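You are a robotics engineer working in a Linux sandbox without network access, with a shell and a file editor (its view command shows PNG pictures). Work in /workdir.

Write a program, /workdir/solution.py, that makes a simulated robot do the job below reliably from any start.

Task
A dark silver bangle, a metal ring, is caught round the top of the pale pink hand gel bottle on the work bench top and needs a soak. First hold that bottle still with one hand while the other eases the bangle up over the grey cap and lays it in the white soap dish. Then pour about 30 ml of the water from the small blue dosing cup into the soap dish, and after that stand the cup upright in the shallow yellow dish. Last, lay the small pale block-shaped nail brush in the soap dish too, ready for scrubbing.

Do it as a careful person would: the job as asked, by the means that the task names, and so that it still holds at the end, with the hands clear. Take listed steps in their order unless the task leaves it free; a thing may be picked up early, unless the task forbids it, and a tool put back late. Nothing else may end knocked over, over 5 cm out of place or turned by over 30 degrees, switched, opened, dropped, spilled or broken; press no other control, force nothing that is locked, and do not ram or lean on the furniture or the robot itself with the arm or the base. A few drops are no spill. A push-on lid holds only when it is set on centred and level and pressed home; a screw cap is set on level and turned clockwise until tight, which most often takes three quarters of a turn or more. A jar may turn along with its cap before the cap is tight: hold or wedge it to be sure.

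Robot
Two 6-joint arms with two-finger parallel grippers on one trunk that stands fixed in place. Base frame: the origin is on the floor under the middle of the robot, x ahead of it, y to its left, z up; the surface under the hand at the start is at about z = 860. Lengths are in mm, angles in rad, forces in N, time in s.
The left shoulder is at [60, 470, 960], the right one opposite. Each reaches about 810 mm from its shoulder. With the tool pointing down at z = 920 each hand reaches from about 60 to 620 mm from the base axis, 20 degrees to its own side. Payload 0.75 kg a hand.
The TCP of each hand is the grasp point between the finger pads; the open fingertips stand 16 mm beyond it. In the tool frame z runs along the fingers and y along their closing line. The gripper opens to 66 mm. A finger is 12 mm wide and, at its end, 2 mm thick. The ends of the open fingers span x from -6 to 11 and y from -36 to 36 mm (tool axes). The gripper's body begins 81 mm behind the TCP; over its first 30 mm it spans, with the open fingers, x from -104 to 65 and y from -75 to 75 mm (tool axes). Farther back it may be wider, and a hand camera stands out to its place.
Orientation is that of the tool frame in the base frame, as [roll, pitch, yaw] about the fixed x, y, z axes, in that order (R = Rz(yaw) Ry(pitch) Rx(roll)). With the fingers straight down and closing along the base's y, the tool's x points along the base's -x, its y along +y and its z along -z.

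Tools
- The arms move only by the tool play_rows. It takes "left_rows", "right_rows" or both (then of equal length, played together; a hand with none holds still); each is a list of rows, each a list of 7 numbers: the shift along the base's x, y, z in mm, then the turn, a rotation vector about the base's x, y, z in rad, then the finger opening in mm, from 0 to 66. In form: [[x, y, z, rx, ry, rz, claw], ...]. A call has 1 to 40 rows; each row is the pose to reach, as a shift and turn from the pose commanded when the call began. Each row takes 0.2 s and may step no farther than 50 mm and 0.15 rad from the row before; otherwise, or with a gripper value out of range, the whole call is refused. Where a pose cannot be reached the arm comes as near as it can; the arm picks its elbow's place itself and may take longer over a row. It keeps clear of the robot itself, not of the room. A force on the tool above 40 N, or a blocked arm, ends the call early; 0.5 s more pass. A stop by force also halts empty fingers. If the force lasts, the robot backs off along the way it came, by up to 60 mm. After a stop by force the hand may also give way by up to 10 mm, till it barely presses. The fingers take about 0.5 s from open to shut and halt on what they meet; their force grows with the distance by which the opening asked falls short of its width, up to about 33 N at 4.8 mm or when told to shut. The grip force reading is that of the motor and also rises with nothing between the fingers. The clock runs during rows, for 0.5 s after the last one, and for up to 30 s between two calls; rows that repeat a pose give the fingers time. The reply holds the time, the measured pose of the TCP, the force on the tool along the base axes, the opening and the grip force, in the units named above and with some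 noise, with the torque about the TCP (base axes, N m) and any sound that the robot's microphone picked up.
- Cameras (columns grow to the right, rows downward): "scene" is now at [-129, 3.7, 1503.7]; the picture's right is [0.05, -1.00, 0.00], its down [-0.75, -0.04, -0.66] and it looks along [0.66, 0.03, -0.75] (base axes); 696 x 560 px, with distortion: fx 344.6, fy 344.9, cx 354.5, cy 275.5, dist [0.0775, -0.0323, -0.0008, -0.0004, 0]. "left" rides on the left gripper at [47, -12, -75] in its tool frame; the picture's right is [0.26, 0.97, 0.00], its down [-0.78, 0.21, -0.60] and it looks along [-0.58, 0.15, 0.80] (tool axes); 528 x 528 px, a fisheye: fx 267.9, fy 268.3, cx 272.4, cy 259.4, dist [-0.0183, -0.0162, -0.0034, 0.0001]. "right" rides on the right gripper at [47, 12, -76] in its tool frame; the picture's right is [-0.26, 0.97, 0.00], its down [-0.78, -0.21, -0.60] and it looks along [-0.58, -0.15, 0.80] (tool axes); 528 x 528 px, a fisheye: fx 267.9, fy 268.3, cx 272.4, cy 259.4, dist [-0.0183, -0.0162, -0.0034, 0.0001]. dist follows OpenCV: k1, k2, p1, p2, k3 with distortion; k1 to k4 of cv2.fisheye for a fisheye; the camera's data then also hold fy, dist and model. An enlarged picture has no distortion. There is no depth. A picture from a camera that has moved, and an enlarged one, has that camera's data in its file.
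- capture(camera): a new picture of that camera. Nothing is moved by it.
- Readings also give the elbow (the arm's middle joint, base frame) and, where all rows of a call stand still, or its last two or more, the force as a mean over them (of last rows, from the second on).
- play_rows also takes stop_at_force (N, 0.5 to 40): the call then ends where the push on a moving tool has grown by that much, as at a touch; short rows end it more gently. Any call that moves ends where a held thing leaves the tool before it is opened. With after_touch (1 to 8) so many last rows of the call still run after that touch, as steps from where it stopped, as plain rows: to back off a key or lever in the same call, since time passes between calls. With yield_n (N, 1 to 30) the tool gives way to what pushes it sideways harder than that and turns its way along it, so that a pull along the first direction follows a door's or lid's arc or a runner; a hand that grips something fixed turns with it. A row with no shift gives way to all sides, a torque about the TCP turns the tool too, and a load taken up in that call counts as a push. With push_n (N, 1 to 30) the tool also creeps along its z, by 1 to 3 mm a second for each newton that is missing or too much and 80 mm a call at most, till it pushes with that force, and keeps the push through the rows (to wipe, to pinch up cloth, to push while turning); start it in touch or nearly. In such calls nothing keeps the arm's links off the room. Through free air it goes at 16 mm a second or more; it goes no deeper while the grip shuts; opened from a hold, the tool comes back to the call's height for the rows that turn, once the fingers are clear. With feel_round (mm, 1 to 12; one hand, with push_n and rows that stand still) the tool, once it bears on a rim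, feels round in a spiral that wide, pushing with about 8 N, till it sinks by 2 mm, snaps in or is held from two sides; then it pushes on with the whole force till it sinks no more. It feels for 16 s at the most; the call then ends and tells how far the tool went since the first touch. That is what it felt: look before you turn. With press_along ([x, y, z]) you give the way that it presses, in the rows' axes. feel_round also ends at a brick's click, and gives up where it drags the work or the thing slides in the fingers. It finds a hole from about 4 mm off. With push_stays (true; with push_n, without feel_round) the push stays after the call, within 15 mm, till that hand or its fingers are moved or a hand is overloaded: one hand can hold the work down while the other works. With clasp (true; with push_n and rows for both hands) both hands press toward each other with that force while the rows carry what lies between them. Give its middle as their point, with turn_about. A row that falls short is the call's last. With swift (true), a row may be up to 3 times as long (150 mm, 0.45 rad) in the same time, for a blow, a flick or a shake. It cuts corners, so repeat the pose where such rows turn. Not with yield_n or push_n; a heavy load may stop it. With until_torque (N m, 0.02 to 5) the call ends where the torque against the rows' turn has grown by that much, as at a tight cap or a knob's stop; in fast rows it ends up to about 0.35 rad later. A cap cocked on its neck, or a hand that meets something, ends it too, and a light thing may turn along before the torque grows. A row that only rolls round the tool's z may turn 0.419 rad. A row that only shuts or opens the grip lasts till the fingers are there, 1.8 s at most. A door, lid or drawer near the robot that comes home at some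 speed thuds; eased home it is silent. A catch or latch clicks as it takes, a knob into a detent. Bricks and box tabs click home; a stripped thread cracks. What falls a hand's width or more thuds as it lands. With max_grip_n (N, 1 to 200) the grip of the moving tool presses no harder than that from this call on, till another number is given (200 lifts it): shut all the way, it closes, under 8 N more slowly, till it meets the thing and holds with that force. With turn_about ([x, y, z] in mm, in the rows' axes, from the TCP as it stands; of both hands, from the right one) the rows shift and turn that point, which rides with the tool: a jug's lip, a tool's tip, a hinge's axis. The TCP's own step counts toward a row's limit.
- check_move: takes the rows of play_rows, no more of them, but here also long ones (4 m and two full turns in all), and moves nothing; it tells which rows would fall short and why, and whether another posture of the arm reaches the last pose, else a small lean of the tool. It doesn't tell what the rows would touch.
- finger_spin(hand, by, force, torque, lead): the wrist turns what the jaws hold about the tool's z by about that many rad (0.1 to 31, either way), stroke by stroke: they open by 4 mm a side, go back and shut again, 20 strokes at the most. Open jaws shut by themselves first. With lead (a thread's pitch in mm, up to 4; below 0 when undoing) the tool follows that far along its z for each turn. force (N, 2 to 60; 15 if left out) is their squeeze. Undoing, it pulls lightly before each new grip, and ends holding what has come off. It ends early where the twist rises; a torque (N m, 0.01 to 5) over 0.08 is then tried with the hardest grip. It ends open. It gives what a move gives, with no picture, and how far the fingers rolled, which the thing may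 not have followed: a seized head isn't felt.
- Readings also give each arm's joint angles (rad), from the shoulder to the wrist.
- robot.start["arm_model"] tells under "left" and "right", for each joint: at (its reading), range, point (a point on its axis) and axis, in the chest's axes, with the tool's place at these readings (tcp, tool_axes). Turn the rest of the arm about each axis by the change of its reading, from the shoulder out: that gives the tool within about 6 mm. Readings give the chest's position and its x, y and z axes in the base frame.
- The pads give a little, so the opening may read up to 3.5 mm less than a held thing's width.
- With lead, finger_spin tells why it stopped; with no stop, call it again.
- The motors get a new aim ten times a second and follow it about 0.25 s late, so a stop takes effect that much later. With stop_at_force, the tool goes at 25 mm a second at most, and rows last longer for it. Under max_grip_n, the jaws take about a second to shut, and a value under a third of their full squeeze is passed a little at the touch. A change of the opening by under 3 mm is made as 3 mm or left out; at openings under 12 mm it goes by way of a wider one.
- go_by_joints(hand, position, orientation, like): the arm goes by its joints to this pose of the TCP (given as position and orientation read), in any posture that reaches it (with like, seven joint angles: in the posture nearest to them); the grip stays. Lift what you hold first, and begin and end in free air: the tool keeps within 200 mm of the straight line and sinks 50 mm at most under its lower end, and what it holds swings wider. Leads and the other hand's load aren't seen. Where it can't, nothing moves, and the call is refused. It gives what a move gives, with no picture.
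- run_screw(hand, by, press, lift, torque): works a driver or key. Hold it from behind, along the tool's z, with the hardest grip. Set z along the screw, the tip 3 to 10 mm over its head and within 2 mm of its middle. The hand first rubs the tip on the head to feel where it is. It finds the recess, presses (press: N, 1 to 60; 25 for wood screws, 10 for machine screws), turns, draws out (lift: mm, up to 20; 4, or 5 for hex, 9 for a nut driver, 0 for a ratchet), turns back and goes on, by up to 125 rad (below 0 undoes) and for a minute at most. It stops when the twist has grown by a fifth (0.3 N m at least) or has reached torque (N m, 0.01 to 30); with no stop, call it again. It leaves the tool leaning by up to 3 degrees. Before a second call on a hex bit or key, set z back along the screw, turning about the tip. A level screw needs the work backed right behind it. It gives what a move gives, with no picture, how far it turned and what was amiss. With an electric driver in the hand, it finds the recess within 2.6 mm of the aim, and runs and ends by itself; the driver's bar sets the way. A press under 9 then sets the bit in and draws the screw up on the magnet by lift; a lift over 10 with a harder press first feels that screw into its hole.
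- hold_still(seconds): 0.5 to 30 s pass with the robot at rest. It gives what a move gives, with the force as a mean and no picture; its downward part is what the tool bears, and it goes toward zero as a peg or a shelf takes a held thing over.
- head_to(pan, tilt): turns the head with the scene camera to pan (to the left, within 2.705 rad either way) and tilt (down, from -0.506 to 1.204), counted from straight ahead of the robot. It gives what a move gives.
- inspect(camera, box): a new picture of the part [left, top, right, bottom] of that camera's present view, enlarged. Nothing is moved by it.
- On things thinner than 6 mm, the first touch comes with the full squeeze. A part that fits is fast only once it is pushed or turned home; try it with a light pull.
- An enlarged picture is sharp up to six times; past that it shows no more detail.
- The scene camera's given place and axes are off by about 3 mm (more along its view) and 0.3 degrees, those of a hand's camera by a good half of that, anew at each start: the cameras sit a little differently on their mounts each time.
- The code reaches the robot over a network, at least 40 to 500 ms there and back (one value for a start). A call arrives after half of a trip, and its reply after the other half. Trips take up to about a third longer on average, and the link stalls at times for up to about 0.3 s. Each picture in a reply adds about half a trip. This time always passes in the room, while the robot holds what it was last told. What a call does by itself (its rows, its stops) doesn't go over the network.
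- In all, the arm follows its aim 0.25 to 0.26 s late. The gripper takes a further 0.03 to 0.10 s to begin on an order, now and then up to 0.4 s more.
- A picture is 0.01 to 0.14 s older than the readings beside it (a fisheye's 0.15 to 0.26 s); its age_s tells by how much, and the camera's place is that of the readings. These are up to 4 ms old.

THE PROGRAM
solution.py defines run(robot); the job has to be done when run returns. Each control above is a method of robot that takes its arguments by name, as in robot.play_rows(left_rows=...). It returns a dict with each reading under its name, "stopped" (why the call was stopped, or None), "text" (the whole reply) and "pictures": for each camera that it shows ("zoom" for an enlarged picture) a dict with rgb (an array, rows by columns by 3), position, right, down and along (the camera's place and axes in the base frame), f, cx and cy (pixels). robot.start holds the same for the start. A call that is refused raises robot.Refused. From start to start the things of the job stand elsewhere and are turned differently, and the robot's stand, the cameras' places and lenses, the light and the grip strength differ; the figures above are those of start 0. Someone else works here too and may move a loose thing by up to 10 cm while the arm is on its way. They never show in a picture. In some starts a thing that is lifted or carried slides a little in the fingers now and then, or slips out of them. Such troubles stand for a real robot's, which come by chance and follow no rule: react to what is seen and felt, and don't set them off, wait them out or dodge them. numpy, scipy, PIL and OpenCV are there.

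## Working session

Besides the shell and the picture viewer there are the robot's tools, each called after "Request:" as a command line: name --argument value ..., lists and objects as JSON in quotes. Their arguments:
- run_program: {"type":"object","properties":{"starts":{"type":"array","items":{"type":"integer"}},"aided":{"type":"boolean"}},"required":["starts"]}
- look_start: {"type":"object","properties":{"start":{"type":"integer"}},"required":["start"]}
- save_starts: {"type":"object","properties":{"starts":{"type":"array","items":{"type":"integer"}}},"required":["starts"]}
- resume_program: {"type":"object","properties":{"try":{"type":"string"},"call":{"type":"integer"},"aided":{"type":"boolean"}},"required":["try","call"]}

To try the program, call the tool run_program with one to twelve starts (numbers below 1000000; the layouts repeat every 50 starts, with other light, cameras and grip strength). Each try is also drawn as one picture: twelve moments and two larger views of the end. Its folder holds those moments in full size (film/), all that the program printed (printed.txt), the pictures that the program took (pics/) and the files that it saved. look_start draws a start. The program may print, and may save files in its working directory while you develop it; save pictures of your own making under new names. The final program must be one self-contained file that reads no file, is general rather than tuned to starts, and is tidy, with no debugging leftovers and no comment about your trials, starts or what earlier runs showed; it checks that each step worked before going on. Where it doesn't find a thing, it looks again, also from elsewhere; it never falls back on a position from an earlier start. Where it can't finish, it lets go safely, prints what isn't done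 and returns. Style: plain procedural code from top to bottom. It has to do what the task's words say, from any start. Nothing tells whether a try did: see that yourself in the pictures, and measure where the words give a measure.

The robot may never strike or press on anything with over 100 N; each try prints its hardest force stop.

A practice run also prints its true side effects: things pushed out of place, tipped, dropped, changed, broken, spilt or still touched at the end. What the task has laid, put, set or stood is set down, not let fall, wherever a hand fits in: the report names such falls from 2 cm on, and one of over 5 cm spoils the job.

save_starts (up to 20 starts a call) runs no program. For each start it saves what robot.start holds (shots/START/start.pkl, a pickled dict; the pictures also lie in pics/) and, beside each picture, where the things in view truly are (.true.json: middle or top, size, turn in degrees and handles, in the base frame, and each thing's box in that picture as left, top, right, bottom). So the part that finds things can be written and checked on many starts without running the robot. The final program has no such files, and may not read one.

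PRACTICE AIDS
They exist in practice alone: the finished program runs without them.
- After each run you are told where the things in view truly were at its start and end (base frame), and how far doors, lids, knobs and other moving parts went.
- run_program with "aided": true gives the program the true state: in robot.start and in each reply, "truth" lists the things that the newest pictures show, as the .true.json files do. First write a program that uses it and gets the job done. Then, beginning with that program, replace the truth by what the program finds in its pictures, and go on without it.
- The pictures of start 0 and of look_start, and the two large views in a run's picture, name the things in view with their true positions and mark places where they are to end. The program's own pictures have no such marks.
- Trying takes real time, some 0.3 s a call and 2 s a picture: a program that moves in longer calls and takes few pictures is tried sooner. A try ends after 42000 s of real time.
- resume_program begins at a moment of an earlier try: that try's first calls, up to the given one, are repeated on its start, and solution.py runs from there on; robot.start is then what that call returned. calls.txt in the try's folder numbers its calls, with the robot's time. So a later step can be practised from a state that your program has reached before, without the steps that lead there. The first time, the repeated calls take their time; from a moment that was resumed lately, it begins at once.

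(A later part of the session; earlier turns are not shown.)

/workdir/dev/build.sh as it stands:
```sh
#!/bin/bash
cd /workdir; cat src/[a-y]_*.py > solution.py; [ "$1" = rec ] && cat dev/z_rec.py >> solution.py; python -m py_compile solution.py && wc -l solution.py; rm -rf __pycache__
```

```bash
cd /workdir; export OMP_NUM_THREADS=1 OPENBLAS_NUM_THREADS=1; time python dev/mock.py 2>&1 | cut -c1-170 | grep -v '^ ' | head -60; dev/build.sh rec
```

```text
0 t 193 bangle drop 12 tilt 30 [r w24 lean 12 2.4s] brush drop 8 tilt 12
1 t 184 bangle drop 14 tilt 34 [r w24 lean 24 4.5s] brush drop 6 tilt 8
2 t 186 bangle drop 14 tilt 34 [r w24 lean 12 4.8s] brush drop 14 tilt 28
3 t 186 bangle drop 14 tilt 34 [r w24 lean 36 5.3s] brush drop 5 tilt 4
4 t 184 bangle drop 14 tilt 34 [r w24 lean 0 3.9s] brush drop 7 tilt 24
5 t 184 bangle drop 14 tilt 35 [l w24 lean 24 2.7s] brush drop 4 tilt 5
6 t 186 bangle drop 22 tilt 48 [r w24 lean 0 6.3s] brush drop 7 tilt 24 
7 t 198 bangle drop 14 tilt 35 [l w24 lean 24 0.9s] brush drop 2 tilt 0
8 t 183 bangle drop 18 tilt 30 [l w50 lean 48 6.9s] brush drop 14 tilt 8
9 t 185 bangle drop 14 tilt 34 [r w24 lean 0 2.0s] brush drop 4 tilt 8
10 t 182 bangle drop 12 tilt 30 [r w24 lean 12 4.1s] brush drop 14 tilt 28
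11 t 182 bangle drop 14 tilt 35 [l w24 lean 5 2.2s] brush drop 6 tilt 11
12 t 184 bangle drop 13 tilt 30 [l w24 lean 12 2.2s] brush drop 8 tilt 12
13 t 185 bangle drop 21 tilt 35 [r w24 lean 0 5.2s] brush drop 6 tilt 16
14 t 204 bangle drop 14 tilt 34 [r w24 lean 19 4.6s] brush drop 4 tilt 4 
15 t 185 bangle drop 14 tilt 34 [r w24 lean 0 2.5s] brush drop 8 tilt 16
16 t 184 bangle drop 14 tilt 34 [r w24 lean 12 5.1s] brush drop 10 tilt 28
17 t 195 bangle drop 12 tilt 30 [r w24 lean 12 2.8s] brush drop 5 tilt 8
18 t 184 bangle drop 14 tilt 34 [l w24 lean 24 2.1s] brush drop 6 tilt 8
19 t 190 bangle drop 17 tilt 40 [r w24 lean 0 4.1s] brush drop 6 tilt 16
20 t 181 bangle drop 12 tilt 30 [l w24 lean 12 0.8s] brush drop 4 tilt 4
21 t 184 bangle drop 14 tilt 34 [r w24 lean 36 4.8s] brush drop 8 tilt 13
22 t 184 bangle drop 15 tilt 35 [l w24 lean 0 1.5s] brush drop 4 tilt 8
23 t 185 bangle drop 22 tilt 48 [r w24 lean 0 4.6s] brush drop 7 tilt 24 
24 t 182 bangle drop 14 tilt 35 [l w24 lean 12 1.2s] brush drop 5 tilt 8
25 t 186 bangle drop 13 tilt 30 [r w24 lean 12 4.1s] brush drop 10 tilt 28
26 t 182 bangle drop 12 tilt 30 [l w24 lean 36 3.2s] brush drop 5 tilt 4
27 t 185 bangle drop 13 tilt 30 [l w24 lean 12 2.3s] brush drop 7 tilt 21
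28 t 185 bangle drop 14 tilt 35 [l w24 lean 24 3.4s] brush drop 7 tilt 9
29 t 193 bangle drop 12 tilt 30 [r w24 lean 24 3.1s] brush drop 9 tilt 8
30 t 187 bangle drop 14 tilt 34 [r w24 lean 0 4.2s] brush drop 2 tilt 0
31 t 194 bangle drop 15 tilt 35 [l w50 lean 0 3.7s] brush drop 4 tilt 8
32 t 188 bangle drop 13 tilt 30 [r w24 lean 24 3.0s] brush drop 6 tilt 12
33 t 185 bangle drop 14 tilt 35 [r w24 lean 0 1.5s] brush drop 7 tilt 24
34 t 182 bangle drop 14 tilt 35 [l w24 lean 12 1.6s] brush drop 7 tilt 14
35 t 192 bangle drop 14 tilt 34 [r w24 lean 0 1.7s] brush drop 6 tilt 16
36 t 196 bangle drop 13 tilt 30 [l w24 lean 0 1.3s] brush drop 2 tilt 0
37 t 193 bangle drop 20 tilt 47 [r w24 lean 12 5.9s] brush drop 5 tilt 8 
38 t 184 bangle drop 14 tilt 34 [l w24 lean 24 2.1s] brush drop 3 tilt 0
39 t 184 bangle drop 14 tilt 34 [r w24 lean 24 3.4s] brush drop 7 tilt 9
40 t 186 bangle drop 14 tilt 34 [r w24 lean 16 4.3s] brush drop 7 tilt 9 
41 t 195 bangle drop 12 tilt 30 [r w24 lean 12 2.9s] brush drop 5 tilt 8
42 t 193 bangle drop 14 tilt 35 [l w24 lean 0 3.4s] brush drop 7 tilt 24
43 t 182 bangle drop 12 tilt 30 [l w24 lean 0 1.0s] brush drop 4 tilt 8
44 t 190 bangle drop 12 tilt 30 [r w24 lean 24 3.6s] brush drop 6 tilt 12
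45 t 189 bangle drop 14 tilt 35 [l w24 lean 0 1.7s] brush drop 4 tilt 8
46 t 187 bangle drop 14 tilt 34 [r w24 lean 12 2.7s] brush drop 5 tilt 6
47 t 181 bangle drop 14 tilt 35 [r w24 lean 24 4.8s] brush drop 11 tilt 16
48 t 188 bangle drop 14 tilt 35 [l w24 lean 0 1.5s] brush drop 2 tilt 0 
49 t 183 bangle drop 12 tilt 30 [r w24 lean 0 2.2s] brush drop 6 tilt 16
1590 solution.py
real	4m23.426s
user	8m33.911s
sys	0m1.421s
```

Request:
run_program --starts '[302,305,311,316,318,322,325,329,333,334,342,347]' --aided false

```text
start 302: the program ran to its end; ended at 330 s after 144 calls; force stops 0; side effects: none; picture: runs/020_start302/film.png
truly, at the start (base frame, mm): hand gel bottle middle [440.0, -200.0, 926.0], turned 90.0 degrees; silver bangle middle [440.0, -200.0, 955.0], turned 90.0 degrees; soap dish top [444.0, 87.0, 865.0], turned 88.0 degrees; dosing cup middle [329.0, 177.0, 888.0], turned -158.0 degrees; soap dish middle [444.0, 87.0, 883.0], turned 88.0 degrees; coin dish top [291.0, 14.0, 863.0], turned 135.0 degrees; nail brush middle [326.0, -247.0, 866.0], turned -92.0 degrees; hand gel bottle cap middle [440.0, -200.0, 988.0], turned 90.0 degrees; coin dish middle [291.0, 14.0, 870.0], turned 135.0 degrees; rechargeable battery middle [550.0, -220.0, 885.0], turned 90.0 degrees; rechargeable battery middle [570.0, -170.0, 885.0], turned 90.0 degrees; rechargeable battery middle [570.0, -270.0, 885.0], turned 90.0 degrees; measuring jug middle [600.0, 50.0, 932.0], turned -170.0 degrees; rechargeable battery middle [550.0, -320.0, 885.0], turned 90.0 degrees; folded glasses middle [560.0, 240.0, 881.0], turned -98.0 degrees; rechargeable battery middle [570.0, -370.0, 885.0], turned 90.0 degrees
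truly, at the end (base frame, mm): hand gel bottle middle [443.0, -201.0, 927.0], turned 89.0 degrees; soap dish top [444.0, 87.0, 865.0], turned 88.0 degrees; dosing cup middle [296.0, 7.0, 892.0], turned 172.0 degrees; soap dish middle [444.0, 87.0, 883.0], turned 88.0 degrees; coin dish top [291.0, 14.0, 863.0], turned 135.0 degrees; nail brush middle [449.0, 91.0, 876.0], turned -111.0 degrees; hand gel bottle cap middle [443.0, -201.0, 989.0], turned 89.0 degrees; alarm test button middle [603.0, -462.0, 937.0], slid to -0.0 (shut 0.0, open 3.0); rechargeable battery middle [570.0, -370.0, 885.0], turned 90.0 degrees; carbon monoxide alarm middle [602.0, -480.0, 899.0], turned -100.0 degrees; rechargeable battery middle [550.0, -320.0, 885.0], turned 90.0 degrees; refill pot middle [580.0, -610.0, 900.0], turned 90.0 degrees; alarm battery cover middle [657.0, -538.0, 965.0], turned to 165.0 degrees (shut 0.0, open 165.0); travel pot middle [560.0, -695.0, 892.0], turned 90.0 degrees; folded glasses middle [560.0, 240.0, 881.0], turned -98.0 degrees; rechargeable battery middle [570.0, -270.0, 885.0], turned 90.0 degrees
truly, parts that move: alarm test button slides from 0 (shut) to 3 (open) mm: -0 at the start, -0 to -0 on the way, -0 at the end; alarm battery cover turns from 0 (shut) to 165 (open) degrees: 165 at the start, 165 to 165 on the way, 165 at the end; tester contact slides from 0 (shut) to 2 (open) mm: -0 at the start, -0 to -0 on the way, -0 at the end; dental drawer slides from 0 (shut) to 350 (open) mm: 0 at the start, 0 to 0 on the way, 0 at the end; pegs drawer slides from 0 (shut) to 350 (open) mm: 0 at the start, 0 to 0 on the way, 0 at the end; ultrasonic start button slides from 0 (shut) to 3 (open) mm: -0 at the start, -0 to -0 on the way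, -0 at the end
328 Done, with 28 ml poured.

start 305: the program ran to its end; ended at 252 s after 114 calls; force stops 0; side effects: none; picture: runs/020_start305/film.png
truly, at the start (base frame, mm): hand gel bottle middle [440.0, -150.0, 926.0], turned 90.0 degrees; silver bangle middle [440.0, -150.0, 955.0], turned 90.0 degrees; soap dish top [360.0, 39.0, 865.0], turned -158.0 degrees; dosing cup middle [456.0, 210.0, 888.0], turned 76.0 degrees; soap dish middle [360.0, 39.0, 883.0], turned -158.0 degrees; coin dish top [341.0, 206.0, 863.0], turned 34.0 degrees; nail brush middle [348.0, -109.0, 866.0], turned 83.0 degrees; hand gel bottle cap middle [440.0, -150.0, 988.0], turned 90.0 degrees; coin dish middle [341.0, 206.0, 870.0], turned 34.0 degrees; rechargeable battery middle [570.0, -120.0, 885.0], turned 90.0 degrees; rechargeable battery middle [570.0, -220.0, 885.0], turned 90.0 degrees; rechargeable battery middle [550.0, -270.0, 885.0], turned 90.0 degrees; measuring jug middle [600.0, 100.0, 932.0], turned -170.0 degrees; folded glasses middle [560.0, 290.0, 881.0], turned -98.0 degrees; rechargeable battery middle [570.0, -320.0, 885.0], turned 90.0 degrees
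truly, at the end (base frame, mm): hand gel bottle middle [443.0, -149.0, 927.0], turned 90.0 degrees; silver bangle middle [361.0, 40.0, 872.0], turned 162.0 degrees; soap dish top [360.0, 39.0, 865.0], turned -158.0 degrees; dosing cup middle [340.0, 205.0, 892.0], turned 64.0 degrees; soap dish middle [360.0, 39.0, 883.0], turned -158.0 degrees; coin dish top [341.0, 206.0, 863.0], turned 34.0 degrees; nail brush middle [359.0, 40.0, 883.0], turned 78.0 degrees; alarm test button middle [603.0, -412.0, 937.0], slid to -0.0 (shut 0.0, open 3.0); refill pot middle [580.0, -560.0, 900.0], turned 90.0 degrees; hand gel bottle cap middle [443.0, -149.0, 989.0], turned 90.0 degrees; alarm battery cover middle [657.0, -489.0, 965.0], turned to 165.0 degrees (shut 0.0, open 165.0); carbon monoxide alarm middle [601.0, -431.0, 899.0], turned -100.0 degrees; coin dish middle [341.0, 206.0, 870.0], turned 34.0 degrees; travel pot middle [560.0, -645.0, 892.0], turned 90.0 degrees; rechargeable battery middle [570.0, -320.0, 885.0], turned 90.0 degrees; folded glasses middle [560.0, 290.0, 881.0], turned -98.0 degrees
truly, parts that move: alarm test button slides from 0 (shut) to 3 (open) mm: -0 at the start, -0 to -0 on the way, -0 at the end; alarm battery cover turns from 0 (shut) to 165 (open) degrees: 165 at the start, 165 to 165 on the way, 165 at the end; tester probe arm turns from 0 (shut) to 105 (open) degrees: 100 at the start, 100 to 100 on the way, 100 at the end; dental drawer slides from 0 (shut) to 350 (open) mm: 0 at the start, 0 to 0 on the way, 0 at the end; tester contact slides from 0 (shut) to 2 (open) mm: -0 at the start, -0 to -0 on the way, -0 at the end; ultrasonic start button slides from 0 (shut) to 3 (open) mm: -0 at the start, -0 to -0 on the way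, -0 at the end; pegs drawer slides from 0 (shut) to 350 (open) mm: 0 at the start, 0 to 0 on the way, 0 at the end; ultrasonic cleaner lid turns from 0 (shut) to 105 (open) degrees: -0 at the start, -0 to -0 on the way, -0 at the end
249 Done, with 30 ml poured.

start 311: the program ran to its end; ended at 279 s after 112 calls; force stops 0; side effects: none; picture: runs/020_start311/film.png
truly, at the start (base frame, mm): hand gel bottle middle [390.0, -150.0, 926.0], turned 90.0 degrees; silver bangle middle [390.0, -150.0, 955.0], turned 90.0 degrees; soap dish top [368.0, -18.0, 865.0], turned -158.0 degrees; dosing cup middle [337.0, 224.0, 888.0], turned -3.0 degrees; soap dish middle [368.0, -18.0, 883.0], turned -158.0 degrees; coin dish top [275.0, 132.0, 863.0], turned -5.0 degrees; nail brush middle [258.0, -46.0, 866.0], turned 58.0 degrees; hand gel bottle cap middle [390.0, -150.0, 988.0], turned 90.0 degrees; coin dish middle [275.0, 132.0, 870.0], turned -5.0 degrees; rechargeable battery middle [500.0, -170.0, 885.0], turned 90.0 degrees; rechargeable battery middle [520.0, -120.0, 885.0], turned 90.0 degrees; rechargeable battery middle [520.0, -220.0, 885.0], turned 90.0 degrees; rechargeable battery middle [500.0, -270.0, 885.0], turned 90.0 degrees; measuring jug middle [550.0, 100.0, 932.0], turned -170.0 degrees; folded glasses middle [510.0, 290.0, 881.0], turned -98.0 degrees; rechargeable battery middle [520.0, -320.0, 885.0], turned 90.0 degrees
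truly, at the end (base frame, mm): hand gel bottle middle [392.0, -149.0, 927.0], turned 90.0 degrees; silver bangle middle [370.0, -17.0, 872.0], turned 142.0 degrees; soap dish top [369.0, -18.0, 865.0], turned -158.0 degrees; dosing cup middle [276.0, 130.0, 892.0], turned -9.0 degrees; soap dish middle [369.0, -18.0, 883.0], turned -158.0 degrees; coin dish top [275.0, 132.0, 863.0], turned -5.0 degrees; nail brush middle [368.0, -22.0, 877.0], turned 66.0 degrees; alarm test button middle [553.0, -412.0, 937.0], slid to -0.0 (shut 0.0, open 3.0); refill pot middle [530.0, -560.0, 900.0], turned 90.0 degrees; alarm battery cover middle [607.0, -489.0, 965.0], turned to 165.0 degrees (shut 0.0, open 165.0); carbon monoxide alarm middle [551.0, -431.0, 899.0], turned -100.0 degrees; hand gel bottle cap middle [392.0, -149.0, 989.0], turned 90.0 degrees; travel pot middle [510.0, -645.0, 892.0], turned 90.0 degrees; rechargeable battery middle [520.0, -320.0, 885.0], turned 90.0 degrees; rechargeable battery middle [500.0, -270.0, 885.0], turned 90.0 degrees; folded glasses middle [510.0, 290.0, 881.0], turned -98.0 degrees
truly, parts that move: alarm test button slides from 0 (shut) to 3 (open) mm: -0 at the start, -0 to -0 on the way, -0 at the end; alarm battery cover turns from 0 (shut) to 165 (open) degrees: 165 at the start, 165 to 165 on the way, 165 at the end; dental drawer slides from 0 (shut) to 350 (open) mm: 0 at the start, 0 to 0 on the way, 0 at the end; pegs drawer slides from 0 (shut) to 350 (open) mm: 0 at the start, 0 to 0 on the way, 0 at the end; ultrasonic start button slides from 0 (shut) to 3 (open) mm: -0 at the start, -0 to -0 on the way, -0 at the end
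275 Done, with 31 ml poured.

start 316: the program ran to its end; ended at 246 s after 115 calls; force stops 0; side effects: none; picture: runs/020_start316/film.png
truly, at the start (base frame, mm): hand gel bottle middle [490.0, -150.0, 926.0], turned 90.0 degrees; silver bangle middle [490.0, -150.0, 955.0], turned 90.0 degrees; soap dish top [490.0, 20.0, 865.0], turned 90.0 degrees; dosing cup middle [489.0, 166.0, 888.0], turned 123.0 degrees; soap dish middle [490.0, 20.0, 883.0], turned 90.0 degrees; coin dish top [353.0, 116.0, 863.0], turned -85.0 degrees; nail brush middle [322.0, -154.0, 866.0], turned 4.0 degrees; hand gel bottle cap middle [490.0, -150.0, 988.0], turned 90.0 degrees; coin dish middle [353.0, 116.0, 870.0], turned -85.0 degrees; rechargeable battery middle [600.0, -170.0, 885.0], turned 90.0 degrees; rechargeable battery middle [600.0, -270.0, 885.0], turned 90.0 degrees; rechargeable battery middle [620.0, -120.0, 885.0], turned 90.0 degrees; rechargeable battery middle [620.0, -220.0, 885.0], turned 90.0 degrees; rechargeable battery middle [620.0, -320.0, 885.0], turned 90.0 degrees; measuring jug middle [650.0, 100.0, 932.0], turned -170.0 degrees; folded glasses middle [610.0, 290.0, 881.0], turned -98.0 degrees
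truly, at the end (base frame, mm): hand gel bottle middle [492.0, -149.0, 927.0], turned 90.0 degrees; soap dish top [485.0, 15.0, 865.0], turned 90.0 degrees; dosing cup middle [352.0, 116.0, 892.0], turned 108.0 degrees; soap dish middle [485.0, 15.0, 883.0], turned 90.0 degrees; coin dish top [353.0, 116.0, 863.0], turned -85.0 degrees; nail brush middle [487.0, 14.0, 876.0], turned -1.0 degrees; hand gel bottle cap middle [492.0, -149.0, 989.0], turned 90.0 degrees; alarm test button middle [653.0, -412.0, 937.0], slid to -0.0 (shut 0.0, open 3.0); refill pot middle [630.0, -560.0, 900.0], turned 90.0 degrees; folded glasses middle [610.0, 290.0, 881.0], turned -98.0 degrees; carbon monoxide alarm middle [651.0, -431.0, 899.0], turned -100.0 degrees; travel pot middle [610.0, -645.0, 892.0], turned 90.0 degrees
truly, parts that move: alarm test button slides from 0 (shut) to 3 (open) mm: -0 at the start, -0 to -0 on the way, -0 at the end; alarm battery cover turns from 0 (shut) to 165 (open) degrees: 165 at the start, 165 to 165 on the way, 165 at the end; dental drawer slides from 0 (shut) to 350 (open) mm: 0 at the start, 0 to 0 on the way, 0 at the end; ultrasonic start button slides from 0 (shut) to 3 (open) mm: -0 at the start, -0 to -0 on the way, -0 at the end; pegs drawer slides from 0 (shut) to 350 (open) mm: 0 at the start, 0 to 0 on the way, 0 at the end
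244 Done, with 32 ml poured.

start 318: the program ran to its end; ended at 289 s after 117 calls; force stops 0; side effects: none; picture: runs/020_start318/film.png
truly, at the start (base frame, mm): hand gel bottle middle [490.0, -150.0, 926.0], turned 90.0 degrees; silver bangle middle [490.0, -150.0, 955.0], turned 90.0 degrees; soap dish top [490.0, 20.0, 865.0], turned 90.0 degrees; dosing cup middle [485.0, 133.0, 888.0], turned 6.0 degrees; soap dish middle [490.0, 20.0, 883.0], turned 90.0 degrees; coin dish top [327.0, 95.0, 863.0], turned -82.0 degrees; nail brush middle [346.0, -28.0, 866.0], turned 0.0 degrees; coin dish middle [327.0, 95.0, 870.0], turned -82.0 degrees; hand gel bottle cap middle [490.0, -150.0, 988.0], turned 90.0 degrees; soda cup middle [620.0, -740.0, 900.0], turned 90.0 degrees; travel pot middle [610.0, -645.0, 892.0], turned 90.0 degrees; refill pot middle [630.0, -560.0, 900.0], turned 90.0 degrees; measuring jug middle [650.0, 100.0, 932.0], turned -170.0 degrees; folded glasses middle [610.0, 290.0, 881.0], turned -98.0 degrees; kitchen scale middle [655.0, -920.0, 869.0], turned 0.0 degrees
truly, at the end (base frame, mm): hand gel bottle middle [494.0, -150.0, 927.0], turned 89.0 degrees; soap dish top [490.0, 20.0, 865.0], turned 90.0 degrees; dosing cup middle [325.0, 94.0, 892.0], turned -5.0 degrees; soap dish middle [490.0, 20.0, 883.0], turned 90.0 degrees; coin dish top [327.0, 95.0, 863.0], turned -82.0 degrees; nail brush middle [486.0, 23.0, 877.0], turned -35.0 degrees; hand gel bottle cap middle [494.0, -150.0, 989.0], turned 89.0 degrees; alarm test button middle [653.0, -412.0, 937.0], slid to -0.0 (shut 0.0, open 3.0); refill pot middle [630.0, -560.0, 900.0], turned 90.0 degrees; carbon monoxide alarm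 middle [651.0, -431.0, 899.0], turned -100.0 degrees; travel pot middle [610.0, -645.0, 892.0], turned 90.0 degrees; alarm battery cover middle [707.0, -489.0, 965.0], turned to 165.0 degrees (shut 0.0, open 165.0); rechargeable battery middle [620.0, -320.0, 885.0], turned 90.0 degrees
truly, parts that move: alarm test button slides from 0 (shut) to 3 (open) mm: -0 at the start, -0 to -0 on the way, -0 at the end; alarm battery cover turns from 0 (shut) to 165 (open) degrees: 165 at the start, 165 to 165 on the way, 165 at the end; dental drawer slides from 0 (shut) to 350 (open) mm: 0 at the start, 0 to 0 on the way, 0 at the end; tester contact slides from 0 (shut) to 2 (open) mm: -0 at the start, -0 to -0 on the way, -0 at the end; ultrasonic start button slides from 0 (shut) to 3 (open) mm: -0 at the start, -0 to -0 on the way, -0 at the end
286 Done, with 30 ml poured.

start 322: the program ran to its end; ended at 258 s after 116 calls; force stops 0; side effects: none; picture: runs/020_start322/film.png
truly, at the start (base frame, mm): hand gel bottle middle [440.0, -100.0, 926.0], turned 90.0 degrees; silver bangle middle [440.0, -100.0, 955.0], turned 90.0 degrees; soap dish top [440.0, 70.0, 865.0], turned 90.0 degrees; dosing cup middle [406.0, 274.0, 888.0], turned -76.0 degrees; soap dish middle [440.0, 70.0, 883.0], turned 90.0 degrees; coin dish top [307.0, 193.0, 863.0], turned -72.0 degrees; nail brush middle [281.0, 36.0, 866.0], turned 64.0 degrees; hand gel bottle cap middle [440.0, -100.0, 988.0], turned 90.0 degrees; coin dish middle [307.0, 193.0, 870.0], turned -72.0 degrees; folded glasses middle [560.0, 340.0, 881.0], turned -98.0 degrees; measuring jug middle [600.0, 150.0, 932.0], turned -170.0 degrees; rechargeable battery middle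 [570.0, -70.0, 885.0], turned 90.0 degrees; rechargeable battery middle [570.0, -170.0, 885.0], turned 90.0 degrees; rechargeable battery middle [550.0, -220.0, 885.0], turned 90.0 degrees; gum shield middle [663.0, 256.0, 867.0], turned 110.0 degrees; rechargeable battery middle [570.0, -270.0, 885.0], turned 90.0 degrees
truly, at the end (base frame, mm): hand gel bottle middle [441.0, -99.0, 927.0], turned 90.0 degrees; silver bangle middle [440.0, 70.0, 872.0], turned 52.0 degrees; soap dish top [440.0, 70.0, 865.0], turned 90.0 degrees; dosing cup middle [308.0, 193.0, 892.0], turned -104.0 degrees; soap dish middle [440.0, 70.0, 883.0], turned 90.0 degrees; coin dish top [307.0, 193.0, 863.0], turned -72.0 degrees; nail brush middle [440.0, 69.0, 883.0], turned 60.0 degrees; refill pot middle [580.0, -510.0, 900.0], turned 90.0 degrees; travel pot middle [560.0, -595.0, 892.0], turned 90.0 degrees; alarm test button middle [603.0, -362.0, 937.0], slid to -0.0 (shut 0.0, open 3.0); folded glasses middle [560.0, 340.0, 881.0], turned -98.0 degrees; alarm battery cover middle [657.0, -439.0, 965.0], turned to 165.0 degrees (shut 0.0, open 165.0); coin dish middle [307.0, 193.0, 870.0], turned -72.0 degrees; carbon monoxide alarm middle [601.0, -381.0, 899.0], turned -100.0 degrees; soda cup middle [570.0, -690.0, 900.0], turned 90.0 degrees; rechargeable battery middle [570.0, -270.0, 885.0], turned 90.0 degrees
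truly, parts that move: alarm battery cover turns from 0 (shut) to 165 (open) degrees: 165 at the start, 165 to 165 on the way, 165 at the end; alarm test button slides from 0 (shut) to 3 (open) mm: -0 at the start, -0 to -0 on the way, -0 at the end; tester probe arm turns from 0 (shut) to 105 (open) degrees: 100 at the start, 100 to 100 on the way, 100 at the end; dental drawer slides from 0 (shut) to 350 (open) mm: 0 at the start, 0 to 0 on the way, 0 at the end; ultrasonic start button slides from 0 (shut) to 3 (open) mm: -0 at the start, -0 to -0 on the way, -0 at the end; pegs drawer slides from 0 (shut) to 350 (open) mm: 0 at the start, 0 to 0 on the way, 0 at the end
255 Done, with 30 ml poured.

start 325: the program ran to its end; ended at 249 s after 115 calls; force stops 0; side effects: none; picture: runs/020_start325/film.png
truly, at the start (base frame, mm): hand gel bottle middle [390.0, -150.0, 926.0], turned 90.0 degrees; silver bangle middle [390.0, -150.0, 955.0], turned 90.0 degrees; soap dish top [394.0, 89.0, 865.0], turned -92.0 degrees; dosing cup middle [326.0, 225.0, 888.0], turned -89.0 degrees; soap dish middle [394.0, 89.0, 883.0], turned -92.0 degrees; coin dish top [268.0, -7.0, 863.0], turned 2.0 degrees; nail brush middle [243.0, -163.0, 866.0], turned -17.0 degrees; hand gel bottle cap middle [390.0, -150.0, 988.0], turned 90.0 degrees; coin dish middle [268.0, -7.0, 870.0], turned 2.0 degrees; rechargeable battery middle [500.0, -170.0, 885.0], turned 90.0 degrees; measuring jug middle [550.0, 100.0, 932.0], turned -170.0 degrees; rechargeable battery middle [520.0, -120.0, 885.0], turned 90.0 degrees; rechargeable battery middle [520.0, -220.0, 885.0], turned 90.0 degrees; rechargeable battery middle [500.0, -270.0, 885.0], turned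 90.0 degrees; folded glasses middle [510.0, 290.0, 881.0], turned -98.0 degrees; rechargeable battery middle [520.0, -320.0, 885.0], turned 90.0 degrees
truly, at the end (base frame, mm): hand gel bottle middle [393.0, -149.0, 927.0], turned 89.0 degrees; silver bangle middle [394.0, 88.0, 872.0], turned 55.0 degrees; soap dish top [394.0, 89.0, 865.0], turned -92.0 degrees; dosing cup middle [269.0, -6.0, 892.0], turned -66.0 degrees; soap dish middle [394.0, 89.0, 883.0], turned -92.0 degrees; coin dish top [268.0, -8.0, 863.0], turned 2.0 degrees; nail brush middle [397.0, 94.0, 885.0], turned -31.0 degrees; alarm test button middle [553.0, -412.0, 937.0], slid to -0.0 (shut 0.0, open 3.0); refill pot middle [530.0, -560.0, 900.0], turned 90.0 degrees; alarm battery cover middle [607.0, -489.0, 965.0], turned to 165.0 degrees (shut 0.0, open 165.0); carbon monoxide alarm middle [551.0, -431.0, 899.0], turned -100.0 degrees; travel pot middle [510.0, -645.0, 892.0], turned 90.0 degrees; folded glasses middle [510.0, 290.0, 881.0], turned -98.0 degrees; hand gel bottle cap middle [393.0, -149.0, 989.0], turned 89.0 degrees; rechargeable battery middle [520.0, -320.0, 885.0], turned 90.0 degrees; rechargeable battery middle [500.0, -270.0, 885.0], turned 90.0 degrees
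truly, parts that move: alarm test button slides from 0 (shut) to 3 (open) mm: -0 at the start, -0 to -0 on the way, -0 at the end; alarm battery cover turns from 0 (shut) to 165 (open) degrees: 165 at the start, 165 to 165 on the way, 165 at the end; dental drawer slides from 0 (shut) to 350 (open) mm: 0 at the start, 0 to 0 on the way, 0 at the end; pegs drawer slides from 0 (shut) to 350 (open) mm: 0 at the start, 0 to 0 on the way, 0 at the end; ultrasonic start button slides from 0 (shut) to 3 (open) mm: -0 at the start, -0 to -0 on the way, -0 at the end; teal toothbrush button slides from 0 (shut) to 3 (open) mm: -0 at the start, -0 to -0 on the way, -0 at the end
246 Done, with 29 ml poured.

start 329: the program ran to its end; ended at 250 s after 113 calls; force stops 0; side effects: none; picture: runs/020_start329/film.png
truly, at the start (base frame, mm): hand gel bottle middle [440.0, -100.0, 926.0], turned 90.0 degrees; silver bangle middle [440.0, -100.0, 955.0], turned 90.0 degrees; soap dish top [342.0, 93.0, 865.0], turned -169.0 degrees; dosing cup middle [477.0, 276.0, 888.0], turned 158.0 degrees; soap dish middle [342.0, 93.0, 883.0], turned -169.0 degrees; coin dish top [359.0, 233.0, 863.0], turned 91.0 degrees; nail brush middle [366.0, -136.0, 866.0], turned -171.0 degrees; hand gel bottle cap middle [440.0, -100.0, 988.0], turned 90.0 degrees; coin dish middle [359.0, 233.0, 870.0], turned 91.0 degrees; rechargeable battery middle [550.0, -120.0, 885.0], turned 90.0 degrees; rechargeable battery middle [570.0, -70.0, 885.0], turned 90.0 degrees; rechargeable battery middle [550.0, -220.0, 885.0], turned 90.0 degrees; rechargeable battery middle [570.0, -170.0, 885.0], turned 90.0 degrees; measuring jug middle [600.0, 150.0, 932.0], turned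 -170.0 degrees; rechargeable battery middle [570.0, -270.0, 885.0], turned 90.0 degrees; folded glasses middle [560.0, 340.0, 881.0], turned -98.0 degrees
truly, at the end (base frame, mm): hand gel bottle middle [441.0, -98.0, 927.0], turned 90.0 degrees; silver bangle middle [342.0, 93.0, 872.0], turned 134.0 degrees; soap dish top [342.0, 93.0, 865.0], turned -169.0 degrees; dosing cup middle [360.0, 232.0, 892.0], turned 135.0 degrees; soap dish middle [342.0, 93.0, 883.0], turned -169.0 degrees; coin dish top [359.0, 233.0, 863.0], turned 91.0 degrees; nail brush middle [344.0, 97.0, 883.0], turned -176.0 degrees; refill pot middle [580.0, -510.0, 900.0], turned 90.0 degrees; coin dish middle [359.0, 233.0, 870.0], turned 91.0 degrees; alarm test button middle [603.0, -362.0, 937.0], slid to -0.0 (shut 0.0, open 3.0); travel pot middle [560.0, -595.0, 892.0], turned 90.0 degrees; folded glasses middle [560.0, 340.0, 881.0], turned -98.0 degrees; alarm battery cover middle [657.0, -439.0, 965.0], turned to 165.0 degrees (shut 0.0, open 165.0); carbon monoxide alarm middle [601.0, -381.0, 899.0], turned -100.0 degrees; soda cup middle [570.0, -690.0, 900.0], turned 90.0 degrees; rechargeable battery middle [570.0, -270.0, 885.0], turned 90.0 degrees
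truly, parts that move: alarm test button slides from 0 (shut) to 3 (open) mm: -0 at the start, -0 to -0 on the way, -0 at the end; alarm battery cover turns from 0 (shut) to 165 (open) degrees: 165 at the start, 165 to 165 on the way, 165 at the end; dental drawer slides from 0 (shut) to 350 (open) mm: 0 at the start, 0 to 0 on the way, 0 at the end; ultrasonic start button slides from 0 (shut) to 3 (open) mm: -0 at the start, -0 to -0 on the way, -0 at the end; pegs drawer slides from 0 (shut) to 350 (open) mm: 0 at the start, 0 to 0 on the way, 0 at the end; ultrasonic cleaner lid turns from 0 (shut) to 105 (open) degrees: -0 at the start, -0 to -0 on the way, -0 at the end
247 Done, with 30 ml poured.

start 333: the program ran to its end; ended at 257 s after 115 calls; force stops 0; side effects: none; picture: runs/020_start333/film.png
truly, at the start (base frame, mm): hand gel bottle middle [440.0, -150.0, 926.0], turned 90.0 degrees; silver bangle middle [440.0, -150.0, 955.0], turned 90.0 degrees; soap dish top [440.0, 20.0, 865.0], turned 90.0 degrees; dosing cup middle [358.0, 185.0, 888.0], turned 70.0 degrees; soap dish middle [440.0, 20.0, 883.0], turned 90.0 degrees; coin dish top [333.0, 61.0, 863.0], turned -92.0 degrees; nail brush middle [301.0, -73.0, 866.0], turned 142.0 degrees; hand gel bottle cap middle [440.0, -150.0, 988.0], turned 90.0 degrees; coin dish middle [333.0, 61.0, 870.0], turned -92.0 degrees; rechargeable battery middle [570.0, -120.0, 885.0], turned 90.0 degrees; measuring jug middle [600.0, 100.0, 932.0], turned -170.0 degrees; rechargeable battery middle [550.0, -270.0, 885.0], turned 90.0 degrees; rechargeable battery middle [570.0, -220.0, 885.0], turned 90.0 degrees; folded glasses middle [560.0, 290.0, 881.0], turned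 -98.0 degrees; rechargeable battery middle [570.0, -320.0, 885.0], turned 90.0 degrees
truly, at the end (base frame, mm): hand gel bottle middle [444.0, -150.0, 927.0], turned 89.0 degrees; silver bangle middle [440.0, 21.0, 872.0], turned 77.0 degrees; soap dish top [440.0, 20.0, 865.0], turned 90.0 degrees; dosing cup middle [333.0, 60.0, 892.0], turned 58.0 degrees; soap dish middle [440.0, 20.0, 883.0], turned 90.0 degrees; coin dish top [333.0, 61.0, 863.0], turned -92.0 degrees; nail brush middle [439.0, 21.0, 883.0], turned 144.0 degrees; alarm test button middle [603.0, -412.0, 937.0], slid to -0.0 (shut 0.0, open 3.0); refill pot middle [580.0, -560.0, 900.0], turned 90.0 degrees; hand gel bottle cap middle [444.0, -150.0, 989.0], turned 89.0 degrees; carbon monoxide alarm middle [602.0, -430.0, 899.0], turned -100.0 degrees; alarm battery cover middle [657.0, -488.0, 965.0], turned to 165.0 degrees (shut 0.0, open 165.0); travel pot middle [560.0, -645.0, 892.0], turned 90.0 degrees; rechargeable battery middle [570.0, -320.0, 885.0], turned 90.0 degrees; rechargeable battery middle [550.0, -270.0, 885.0], turned 90.0 degrees; folded glasses middle [560.0, 290.0, 881.0], turned -98.0 degrees
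truly, parts that move: alarm test button slides from 0 (shut) to 3 (open) mm: -0 at the start, -0 to -0 on the way, -0 at the end; alarm battery cover turns from 0 (shut) to 165 (open) degrees: 165 at the start, 165 to 165 on the way, 165 at the end; tester probe arm turns from 0 (shut) to 105 (open) degrees: 100 at the start, 100 to 100 on the way, 100 at the end; dental drawer slides from 0 (shut) to 350 (open) mm: 0 at the start, 0 to 0 on the way, 0 at the end; tester contact slides from 0 (shut) to 2 (open) mm: -0 at the start, -0 to -0 on the way, -0 at the end; alarm battery contact slides from 0 (shut) to 2 (open) mm: -0 at the start, -0 to -0 on the way, -0 at the end; ultrasonic start button slides from 0 (shut) to 3 (open) mm: -0 at the start, -0 to -0 on the way, -0 at the end
254 Done, with 28 ml poured.

start 334: the program ran to its end; ended at 265 s after 121 calls; force stops 0; side effects: none; picture: runs/020_start334/film.png
truly, at the start (base frame, mm): hand gel bottle middle [390.0, -150.0, 926.0], turned 90.0 degrees; silver bangle middle [390.0, -150.0, 955.0], turned 90.0 degrees; soap dish top [390.0, 20.0, 865.0], turned 90.0 degrees; dosing cup middle [300.0, 55.0, 888.0], turned 5.0 degrees; soap dish middle [390.0, 20.0, 883.0], turned 90.0 degrees; coin dish top [273.0, 179.0, 863.0], turned -45.0 degrees; nail brush middle [272.0, -31.0, 866.0], turned 48.0 degrees; hand gel bottle cap middle [390.0, -150.0, 988.0], turned 90.0 degrees; coin dish middle [273.0, 179.0, 870.0], turned -45.0 degrees; rechargeable battery middle [500.0, -170.0, 885.0], turned 90.0 degrees; rechargeable battery middle [520.0, -120.0, 885.0], turned 90.0 degrees; rechargeable battery middle [520.0, -220.0, 885.0], turned 90.0 degrees; rechargeable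 battery middle [500.0, -270.0, 885.0], turned 90.0 degrees; rechargeable battery middle [520.0, -320.0, 885.0], turned 90.0 degrees; measuring jug middle [550.0, 100.0, 932.0], turned -170.0 degrees; folded glasses middle [510.0, 290.0, 881.0], turned -98.0 degrees
truly, at the end (base frame, mm): hand gel bottle middle [392.0, -149.0, 927.0], turned 90.0 degrees; silver bangle middle [391.0, 20.0, 872.0], turned 49.0 degrees; soap dish top [390.0, 20.0, 865.0], turned 90.0 degrees; dosing cup middle [280.0, 171.0, 892.0], turned -50.0 degrees; soap dish middle [390.0, 20.0, 883.0], turned 90.0 degrees; coin dish top [273.0, 179.0, 863.0], turned -45.0 degrees; nail brush middle [392.0, 19.0, 883.0], turned 51.0 degrees; alarm test button middle [553.0, -412.0, 937.0], slid to -0.0 (shut 0.0, open 3.0); refill pot middle [530.0, -560.0, 900.0], turned 90.0 degrees; alarm battery cover middle [607.0, -488.0, 965.0], turned to 165.0 degrees (shut 0.0, open 165.0); carbon monoxide alarm middle [552.0, -430.0, 899.0], turned -100.0 degrees; travel pot middle [510.0, -645.0, 892.0], turned 90.0 degrees; hand gel bottle cap middle [392.0, -149.0, 989.0], turned 90.0 degrees; rechargeable battery middle [520.0, -320.0, 885.0], turned 90.0 degrees; folded glasses middle [510.0, 290.0, 881.0], turned -98.0 degrees; rechargeable battery middle [500.0, -270.0, 885.0], turned 90.0 degrees
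truly, parts that move: alarm test button slides from 0 (shut) to 3 (open) mm: -0 at the start, -0 to -0 on the way, -0 at the end; alarm battery cover turns from 0 (shut) to 165 (open) degrees: 165 at the start, 165 to 165 on the way, 165 at the end; dental drawer slides from 0 (shut) to 350 (open) mm: 0 at the start, 0 to 0 on the way, 0 at the end; alarm battery contact slides from 0 (shut) to 2 (open) mm: -0 at the start, -0 to -0 on the way, -0 at the end
262 Done, with 28 ml poured.

start 342: the program ran to its end; ended at 271 s after 115 calls; force stops 0; side effects: none; picture: runs/020_start342/film.png
truly, at the start (base frame, mm): hand gel bottle middle [440.0, -100.0, 926.0], turned 90.0 degrees; silver bangle middle [440.0, -100.0, 955.0], turned 90.0 degrees; soap dish top [468.0, 1.0, 865.0], turned -91.0 degrees; dosing cup middle [394.0, 323.0, 888.0], turned -10.0 degrees; soap dish middle [468.0, 1.0, 883.0], turned -91.0 degrees; coin dish top [294.0, 203.0, 863.0], turned 48.0 degrees; nail brush middle [322.0, 57.0, 866.0], turned 58.0 degrees; hand gel bottle cap middle [440.0, -100.0, 988.0], turned 90.0 degrees; coin dish middle [294.0, 203.0, 870.0], turned 48.0 degrees; measuring jug middle [600.0, 150.0, 932.0], turned -170.0 degrees; rechargeable battery middle [570.0, -70.0, 885.0], turned 90.0 degrees; folded glasses middle [560.0, 340.0, 881.0], turned -98.0 degrees; rechargeable battery middle [570.0, -170.0, 885.0], turned 90.0 degrees; rechargeable battery middle [550.0, -220.0, 885.0], turned 90.0 degrees; rechargeable battery middle [570.0, -270.0, 885.0], turned 90.0 degrees; gum shield middle [663.0, 256.0, 867.0], turned 110.0 degrees
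truly, at the end (base frame, mm): hand gel bottle middle [442.0, -99.0, 927.0], turned 90.0 degrees; soap dish top [467.0, 2.0, 865.0], turned -91.0 degrees; dosing cup middle [292.0, 202.0, 892.0], turned -44.0 degrees; soap dish middle [467.0, 2.0, 883.0], turned -91.0 degrees; coin dish top [294.0, 203.0, 863.0], turned 48.0 degrees; nail brush middle [472.0, -3.0, 882.0], turned 44.0 degrees; refill pot middle [580.0, -510.0, 900.0], turned 90.0 degrees; alarm test button middle [603.0, -362.0, 937.0], slid to -0.0 (shut 0.0, open 3.0); travel pot middle [560.0, -595.0, 892.0], turned 90.0 degrees; alarm battery cover middle [657.0, -439.0, 965.0], turned to 165.0 degrees (shut 0.0, open 165.0); folded glasses middle [560.0, 340.0, 881.0], turned -98.0 degrees; coin dish middle [294.0, 203.0, 870.0], turned 48.0 degrees; carbon monoxide alarm middle [601.0, -381.0, 899.0], turned -100.0 degrees; soda cup middle [570.0, -690.0, 900.0], turned 90.0 degrees; rechargeable battery middle [570.0, -270.0, 885.0], turned 90.0 degrees; hand gel bottle cap middle [442.0, -99.0, 989.0], turned 90.0 degrees
truly, parts that move: alarm test button slides from 0 (shut) to 3 (open) mm: -0 at the start, -0 to -0 on the way, -0 at the end; alarm battery cover turns from 0 (shut) to 165 (open) degrees: 165 at the start, 165 to 165 on the way, 165 at the end; tester probe arm turns from 0 (shut) to 105 (open) degrees: 100 at the start, 100 to 100 on the way, 100 at the end; dental drawer slides from 0 (shut) to 350 (open) mm: 0 at the start, 0 to 0 on the way, 0 at the end; alarm battery contact slides from 0 (shut) to 2 (open) mm: -0 at the start, -0 to -0 on the way, -0 at the end; pegs drawer slides from 0 (shut) to 350 (open) mm: 0 at the start, 0 to 0 on the way, 0 at the end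; ultrasonic start button slides from 0 (shut) to 3 (open) mm: -0 at the start, -0 to -0 on the way, -0 at the end; steriliser button slides from 0 (shut) to 3 (open) mm: -0 at the start, -0 to -0 on the way, -0 at the end
268 Done, with 28 ml poured.

start 347: the program ran to its end; ended at 298 s after 134 calls; force stops 0; side effects: none; picture: runs/020_start347/film.png
truly, at the start (base frame, mm): hand gel bottle middle [490.0, -100.0, 926.0], turned 90.0 degrees; silver bangle middle [490.0, -100.0, 955.0], turned 90.0 degrees; soap dish top [490.0, 70.0, 865.0], turned 90.0 degrees; dosing cup middle [511.0, 263.0, 888.0], turned 87.0 degrees; soap dish middle [490.0, 70.0, 883.0], turned 90.0 degrees; coin dish top [333.0, 60.0, 863.0], turned -92.0 degrees; nail brush middle [401.0, -41.0, 866.0], turned -152.0 degrees; coin dish middle [333.0, 60.0, 870.0], turned -92.0 degrees; soda cup middle [620.0, -690.0, 900.0], turned 90.0 degrees; travel pot middle [610.0, -595.0, 892.0], turned 90.0 degrees; hand gel bottle cap middle [490.0, -100.0, 988.0], turned 90.0 degrees; refill pot middle [630.0, -510.0, 900.0], turned 90.0 degrees; kitchen scale middle [655.0, -870.0, 869.0], turned 0.0 degrees; measuring jug middle [650.0, 150.0, 932.0], turned -170.0 degrees; folded glasses middle [610.0, 340.0, 881.0], turned -98.0 degrees
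truly, at the end (base frame, mm): hand gel bottle middle [492.0, -98.0, 927.0], turned 90.0 degrees; soap dish top [489.0, 70.0, 865.0], turned 91.0 degrees; dosing cup middle [332.0, 59.0, 892.0], turned 55.0 degrees; soap dish middle [489.0, 70.0, 883.0], turned 91.0 degrees; coin dish top [333.0, 60.0, 863.0], turned -92.0 degrees; nail brush middle [486.0, 64.0, 877.0], turned -134.0 degrees; refill pot middle [630.0, -510.0, 900.0], turned 90.0 degrees; travel pot middle [610.0, -595.0, 892.0], turned 90.0 degrees; folded glasses middle [610.0, 340.0, 881.0], turned -98.0 degrees; alarm test button middle [653.0, -362.0, 937.0], slid to -0.0 (shut 0.0, open 3.0)
truly, parts that move: alarm test button slides from 0 (shut) to 3 (open) mm: -0 at the start, -0 to -0 on the way, -0 at the end; alarm battery cover turns from 0 (shut) to 165 (open) degrees: 165 at the start, 165 to 165 on the way, 165 at the end; dental drawer slides from 0 (shut) to 350 (open) mm: 0 at the start, 0 to 0 on the way, 0 at the end; ultrasonic start button slides from 0 (shut) to 3 (open) mm: -0 at the start, -0 to -0 on the way, -0 at the end; pegs drawer slides from 0 (shut) to 350 (open) mm: 0 at the start, 0 to 0 on the way, 0 at the end; ultrasonic cleaner lid turns from 0 (shut) to 105 (open) degrees: -0 at the start, -0 to -0 on the way, -0 at the end
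226 Setback: the right hand does not see the brush where it was
294 Done, with 30 ml poured.
```

```bash
cd /workdir; cp -r src dev/src_020; cut -c1-210 runs/020_start302/log.txt | sed -n '1,400p' | awk -F'#' '{print}' | grep -n -E 'take_brush|lay_brush|PRINT|THINGS|WATER|TEXT|STOP' | head -90
```

```text
9:  8.1 #10 THINGS {'bottle': [444, -207, 0], 'soap dish': [446, 81, 0], 'bangle': [444, -207, 96], 'cup': [330, 173, 0], 'yellow dish': [293, 9, 0], 'brush': [327, -254, 0]}
83:105.2 #50 THINGS {'bottle': [448, -209, 0], 'soap dish': [446, 83, 0], 'cup': [330, 173, 0], 'yellow dish': [293, 9, 0], 'brush': [327, -254, 0], 'bangle': [446, 83, 12]}
89:105.2 #53 THINGS {'bottle': [448, -209, 0], 'soap dish': [446, 82, 0], 'cup': [330, 173, 0], 'yellow dish': [293, 9, 0], 'brush': [327, -254, 0], 'bangle': [446, 83, 12]}
91:105.2 #54 WATER 44.2 tilt 0.0
130:173.9 #77 WATER 18.7 tilt 22.7
151:209.9 #89 WATER 17.8 tilt 21.6
172:246.3 #101 WATER 16.6 tilt 20.8
200:271.9 #118 THINGS {'bottle': [448, -209, 0], 'soap dish': [446, 82, 0], 'yellow dish': [291, 10, 0], 'brush': [327, -254, 0], 'bangle': [446, 83, 12], 'cup': [298, 2, 3]}
201:271.9 #119 FIT 68 lay_brush/survey/unmoved bottle match 0.79 d [ 2.  1. -0.] rot [-0. -0. -0.] search 0
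202:271.9 #120 FIT 69 lay_brush/survey/find/seen_from_head/placed soap dish match 0.67 d [-0.  0.  0.] rot [-0.  -0.  -0.1] search 27
203:271.9 #120 FIT 70 lay_brush/survey/unmoved cup match 0.79 d [-0.3 -0.2 -0. ] rot [-0.  0. -0.] search 0
204:271.9 #120 FIT 71 lay_brush/survey/unmoved yellow dish match 0.76 d [ 0.8 -0.4  0. ] rot [ 0.  -0.  -0.6] search 0
205:271.9 #121 FIT 72 lay_brush/survey/find/seen_from_head/placed brush match 0.73 d [-0.2  0.1  0. ] rot [-0.  -0.   0.7] search 27
206:271.9 #121 THINGS {'bottle': [448, -209, 0], 'soap dish': [446, 82, 0], 'yellow dish': [291, 10, 0], 'brush': [327, -254, 0], 'bangle': [446, 83, 12], 'cup': [298, 2, 3]}
207:271.9 #121 plan lay_brush/take_brush r width 24 az 88 lean 12
208:271.9 #121 plan lay_brush/take_brush/lookout r cost 0.1 az 88 lean 12 reach 431
209:293.0 #122 move lay_brush/take_brush/travel r to [ 326.9 -261.   200. ] miss(tool) [2.3 1.8 1.4] 1.2deg w 42.0 F [-8.8 -7.7 -4.3]
210:293.0 #123 FIT 73 lay_brush/take_brush/look brush match 0.97 d [ 1.2 -1.1  5.6] rot [-5.8  1.5 -2.1] search 30
212:296.7 #124 move lay_brush/take_brush r to [ 326.9 -261.    51.9] miss(tool) [ 0.8  3.7 -1.1] 0.3deg w 42.0 F [ 1.6 -0.5  6.3]
213:296.7 #125 FIT 74 lay_brush/take_brush/look brush match 0.99 d [ 0.8 -0.2 -4.9] rot [-1.  -0.1 -0.9] search 21
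215:298.7 #126 move lay_brush/take_brush/settle r to [ 326.9 -261.    51.9] miss(tool) [-0.1 -0.1  0.6] 0.1deg w 42.0 F [-9.6 -6.3  1.2]
216:300.4 #127 move lay_brush/take_brush r to [ 327.1 -253.7   17.7] miss(tool) [ 1.3 -0.2 -1. ] 0.6deg w 42.0 F [ 0.9 -1.   8.8]
217:302.4 #128 CLAW lay_brush/take_brush/take/grip r 0.0 15 -> 23.1 grip 15.6
218:304.1 #129 move lay_brush/take_brush r to [ 326.9 -261.    51.9] miss(tool) [-1.1 -1.8  1.2] 0.2deg w 23.1 F [ 0.7  1.  -9.4]
219:304.1 #130 HOLD 75 lay_brush/take_brush brush matches 0.91>0.95 kept w 23.1
220:304.1 #130 plan lay_brush/lay_in_soap_dish/rise r cost 0.0 az 88 lean 12 reach 433
221:306.6 #131 move lay_brush/lay_in_soap_dish/rise r to [ 328.9 -259.3  200. ] miss(tool) [ 0.6 -2.4  2.5] 0.3deg w 23.1 F [ 1.6  2.3 -6.7]
222:306.6 #131 plan lay_brush/lay_in_soap_dish/plan r cost 6.4 az 70 lean 40 reach 561
223:306.6 #131 plan lay_brush/lay_in_soap_dish/lookout r cost 1.0 az 70 lean 40 reach 561
224:310.2 #132 move lay_brush/lay_in_soap_dish/travel r to [407.3  -6.5 200. ] miss(tool) [3.6 0.3 7.2] 1.4deg w 23.1 F [ -9.9 -14.2  -3.7]
225:310.2 #133 HOLD 76 lay_brush/lay_in_soap_dish/look brush matches 0.22>0.68 d [2.2 0.4 3.8] rot [ 1.9 -7.5 -0.1] w 23.1
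226:310.2 #133 FIT 77 lay_brush/lay_in_soap_dish/look soap dish match 0.89 d [-2.3 -4.2  5.4] rot [-0.7 -1.4  2. ] search 26
228:313.9 #134 move lay_brush/lay_in_soap_dish r to [443.3  76.   83.9] miss(tool) [7.9 0.6 1.4] 0.6deg w 23.1 F [-12.3 -18.5  -0.8]
229:313.9 #135 HOLD 78 lay_brush/lay_in_soap_dish/look brush matches 0.67>0.78 d [-0.3 -0.1  2. ] rot [ 1.   2.  -0.5] w 23.1
230:313.9 #135 FIT 79 lay_brush/lay_in_soap_dish/look soap dish match 0.86 d [-0.1 -1.9 -2.2] rot [-0.1 -0.4  0.2] search 21
232:313.9 #135 plan lay_brush/lay_in_soap_dish/plan r cost 5.0 az 70 lean 40 reach 561
233:317.7 #136 move lay_brush/lay_in_soap_dish r to [442.9  73.7  53.7] miss(tool) [-0.3  0.7 -1.2] 0.2deg w 23.1 F [1.1 2.1 5.4]
234:319.1 #137 CLAW lay_brush/lay_in_soap_dish/release r 27.6 None -> 27.1 grip 0.0
235:320.2 #138 CLAW lay_brush/lay_in_soap_dish/release r 32.1 None -> 32.1 grip 0.0
236:321.8 #139 move lay_brush/lay_in_soap_dish/release r to [431.4  42.1  89.4] miss(tool) [-5.5  0.7 -0.3] 0.6deg w 32.1 F [14.2 18.2 -1.5]
237:321.8 #139 plan lay_brush/survey/park/rise r cost 0.3 az 70 lean 40 reach 545
238:323.7 #140 move lay_brush/survey/park/rise r to [410.9  24.9 200. ] miss(tool) [-3.4 -1.1 -0.4] 0.3deg w 32.1 F [ 1.2  0.9 -8. ]
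239:328.2 #141 move lay_brush/survey/park/travel r to [ 300. -480.  290.] miss(tool) [ -0.2  -2.  -16. ] 1.3deg w 32.1 F [ -8.3   1.2 -10.2]
240:328.2 #142 FIT 80 lay_brush/survey/unmoved bottle match 0.79 d [ 2.   1.1 -0. ] rot [-0. -0. -0.] search 0
241:328.2 #143 FIT 81 lay_brush/survey/find/seen_from_head/placed soap dish match 0.69 d [ 0.   0.1 -0. ] rot [-0.  -0.   0.3] search 27
242:328.2 #143 FIT 82 lay_brush/survey/unmoved cup match 0.79 d [-0.3 -0.1 -0. ] rot [-0.  0. -0.] search 0
243:328.2 #143 FIT 83 lay_brush/survey/unmoved yellow dish match 0.75 d [ 0.8 -0.4  0. ] rot [ 0.  -0.  -0.6] search 0
245:328.2 #144 THINGS {'bottle': [448, -209, 0], 'soap dish': [446, 82, 0], 'yellow dish': [291, 10, 0], 'bangle': [446, 83, 12], 'cup': [298, 2, 3], 'brush': [446, 82, 16]}
246:328.2 #144 PRINT Done, with 28 ml poured.
```

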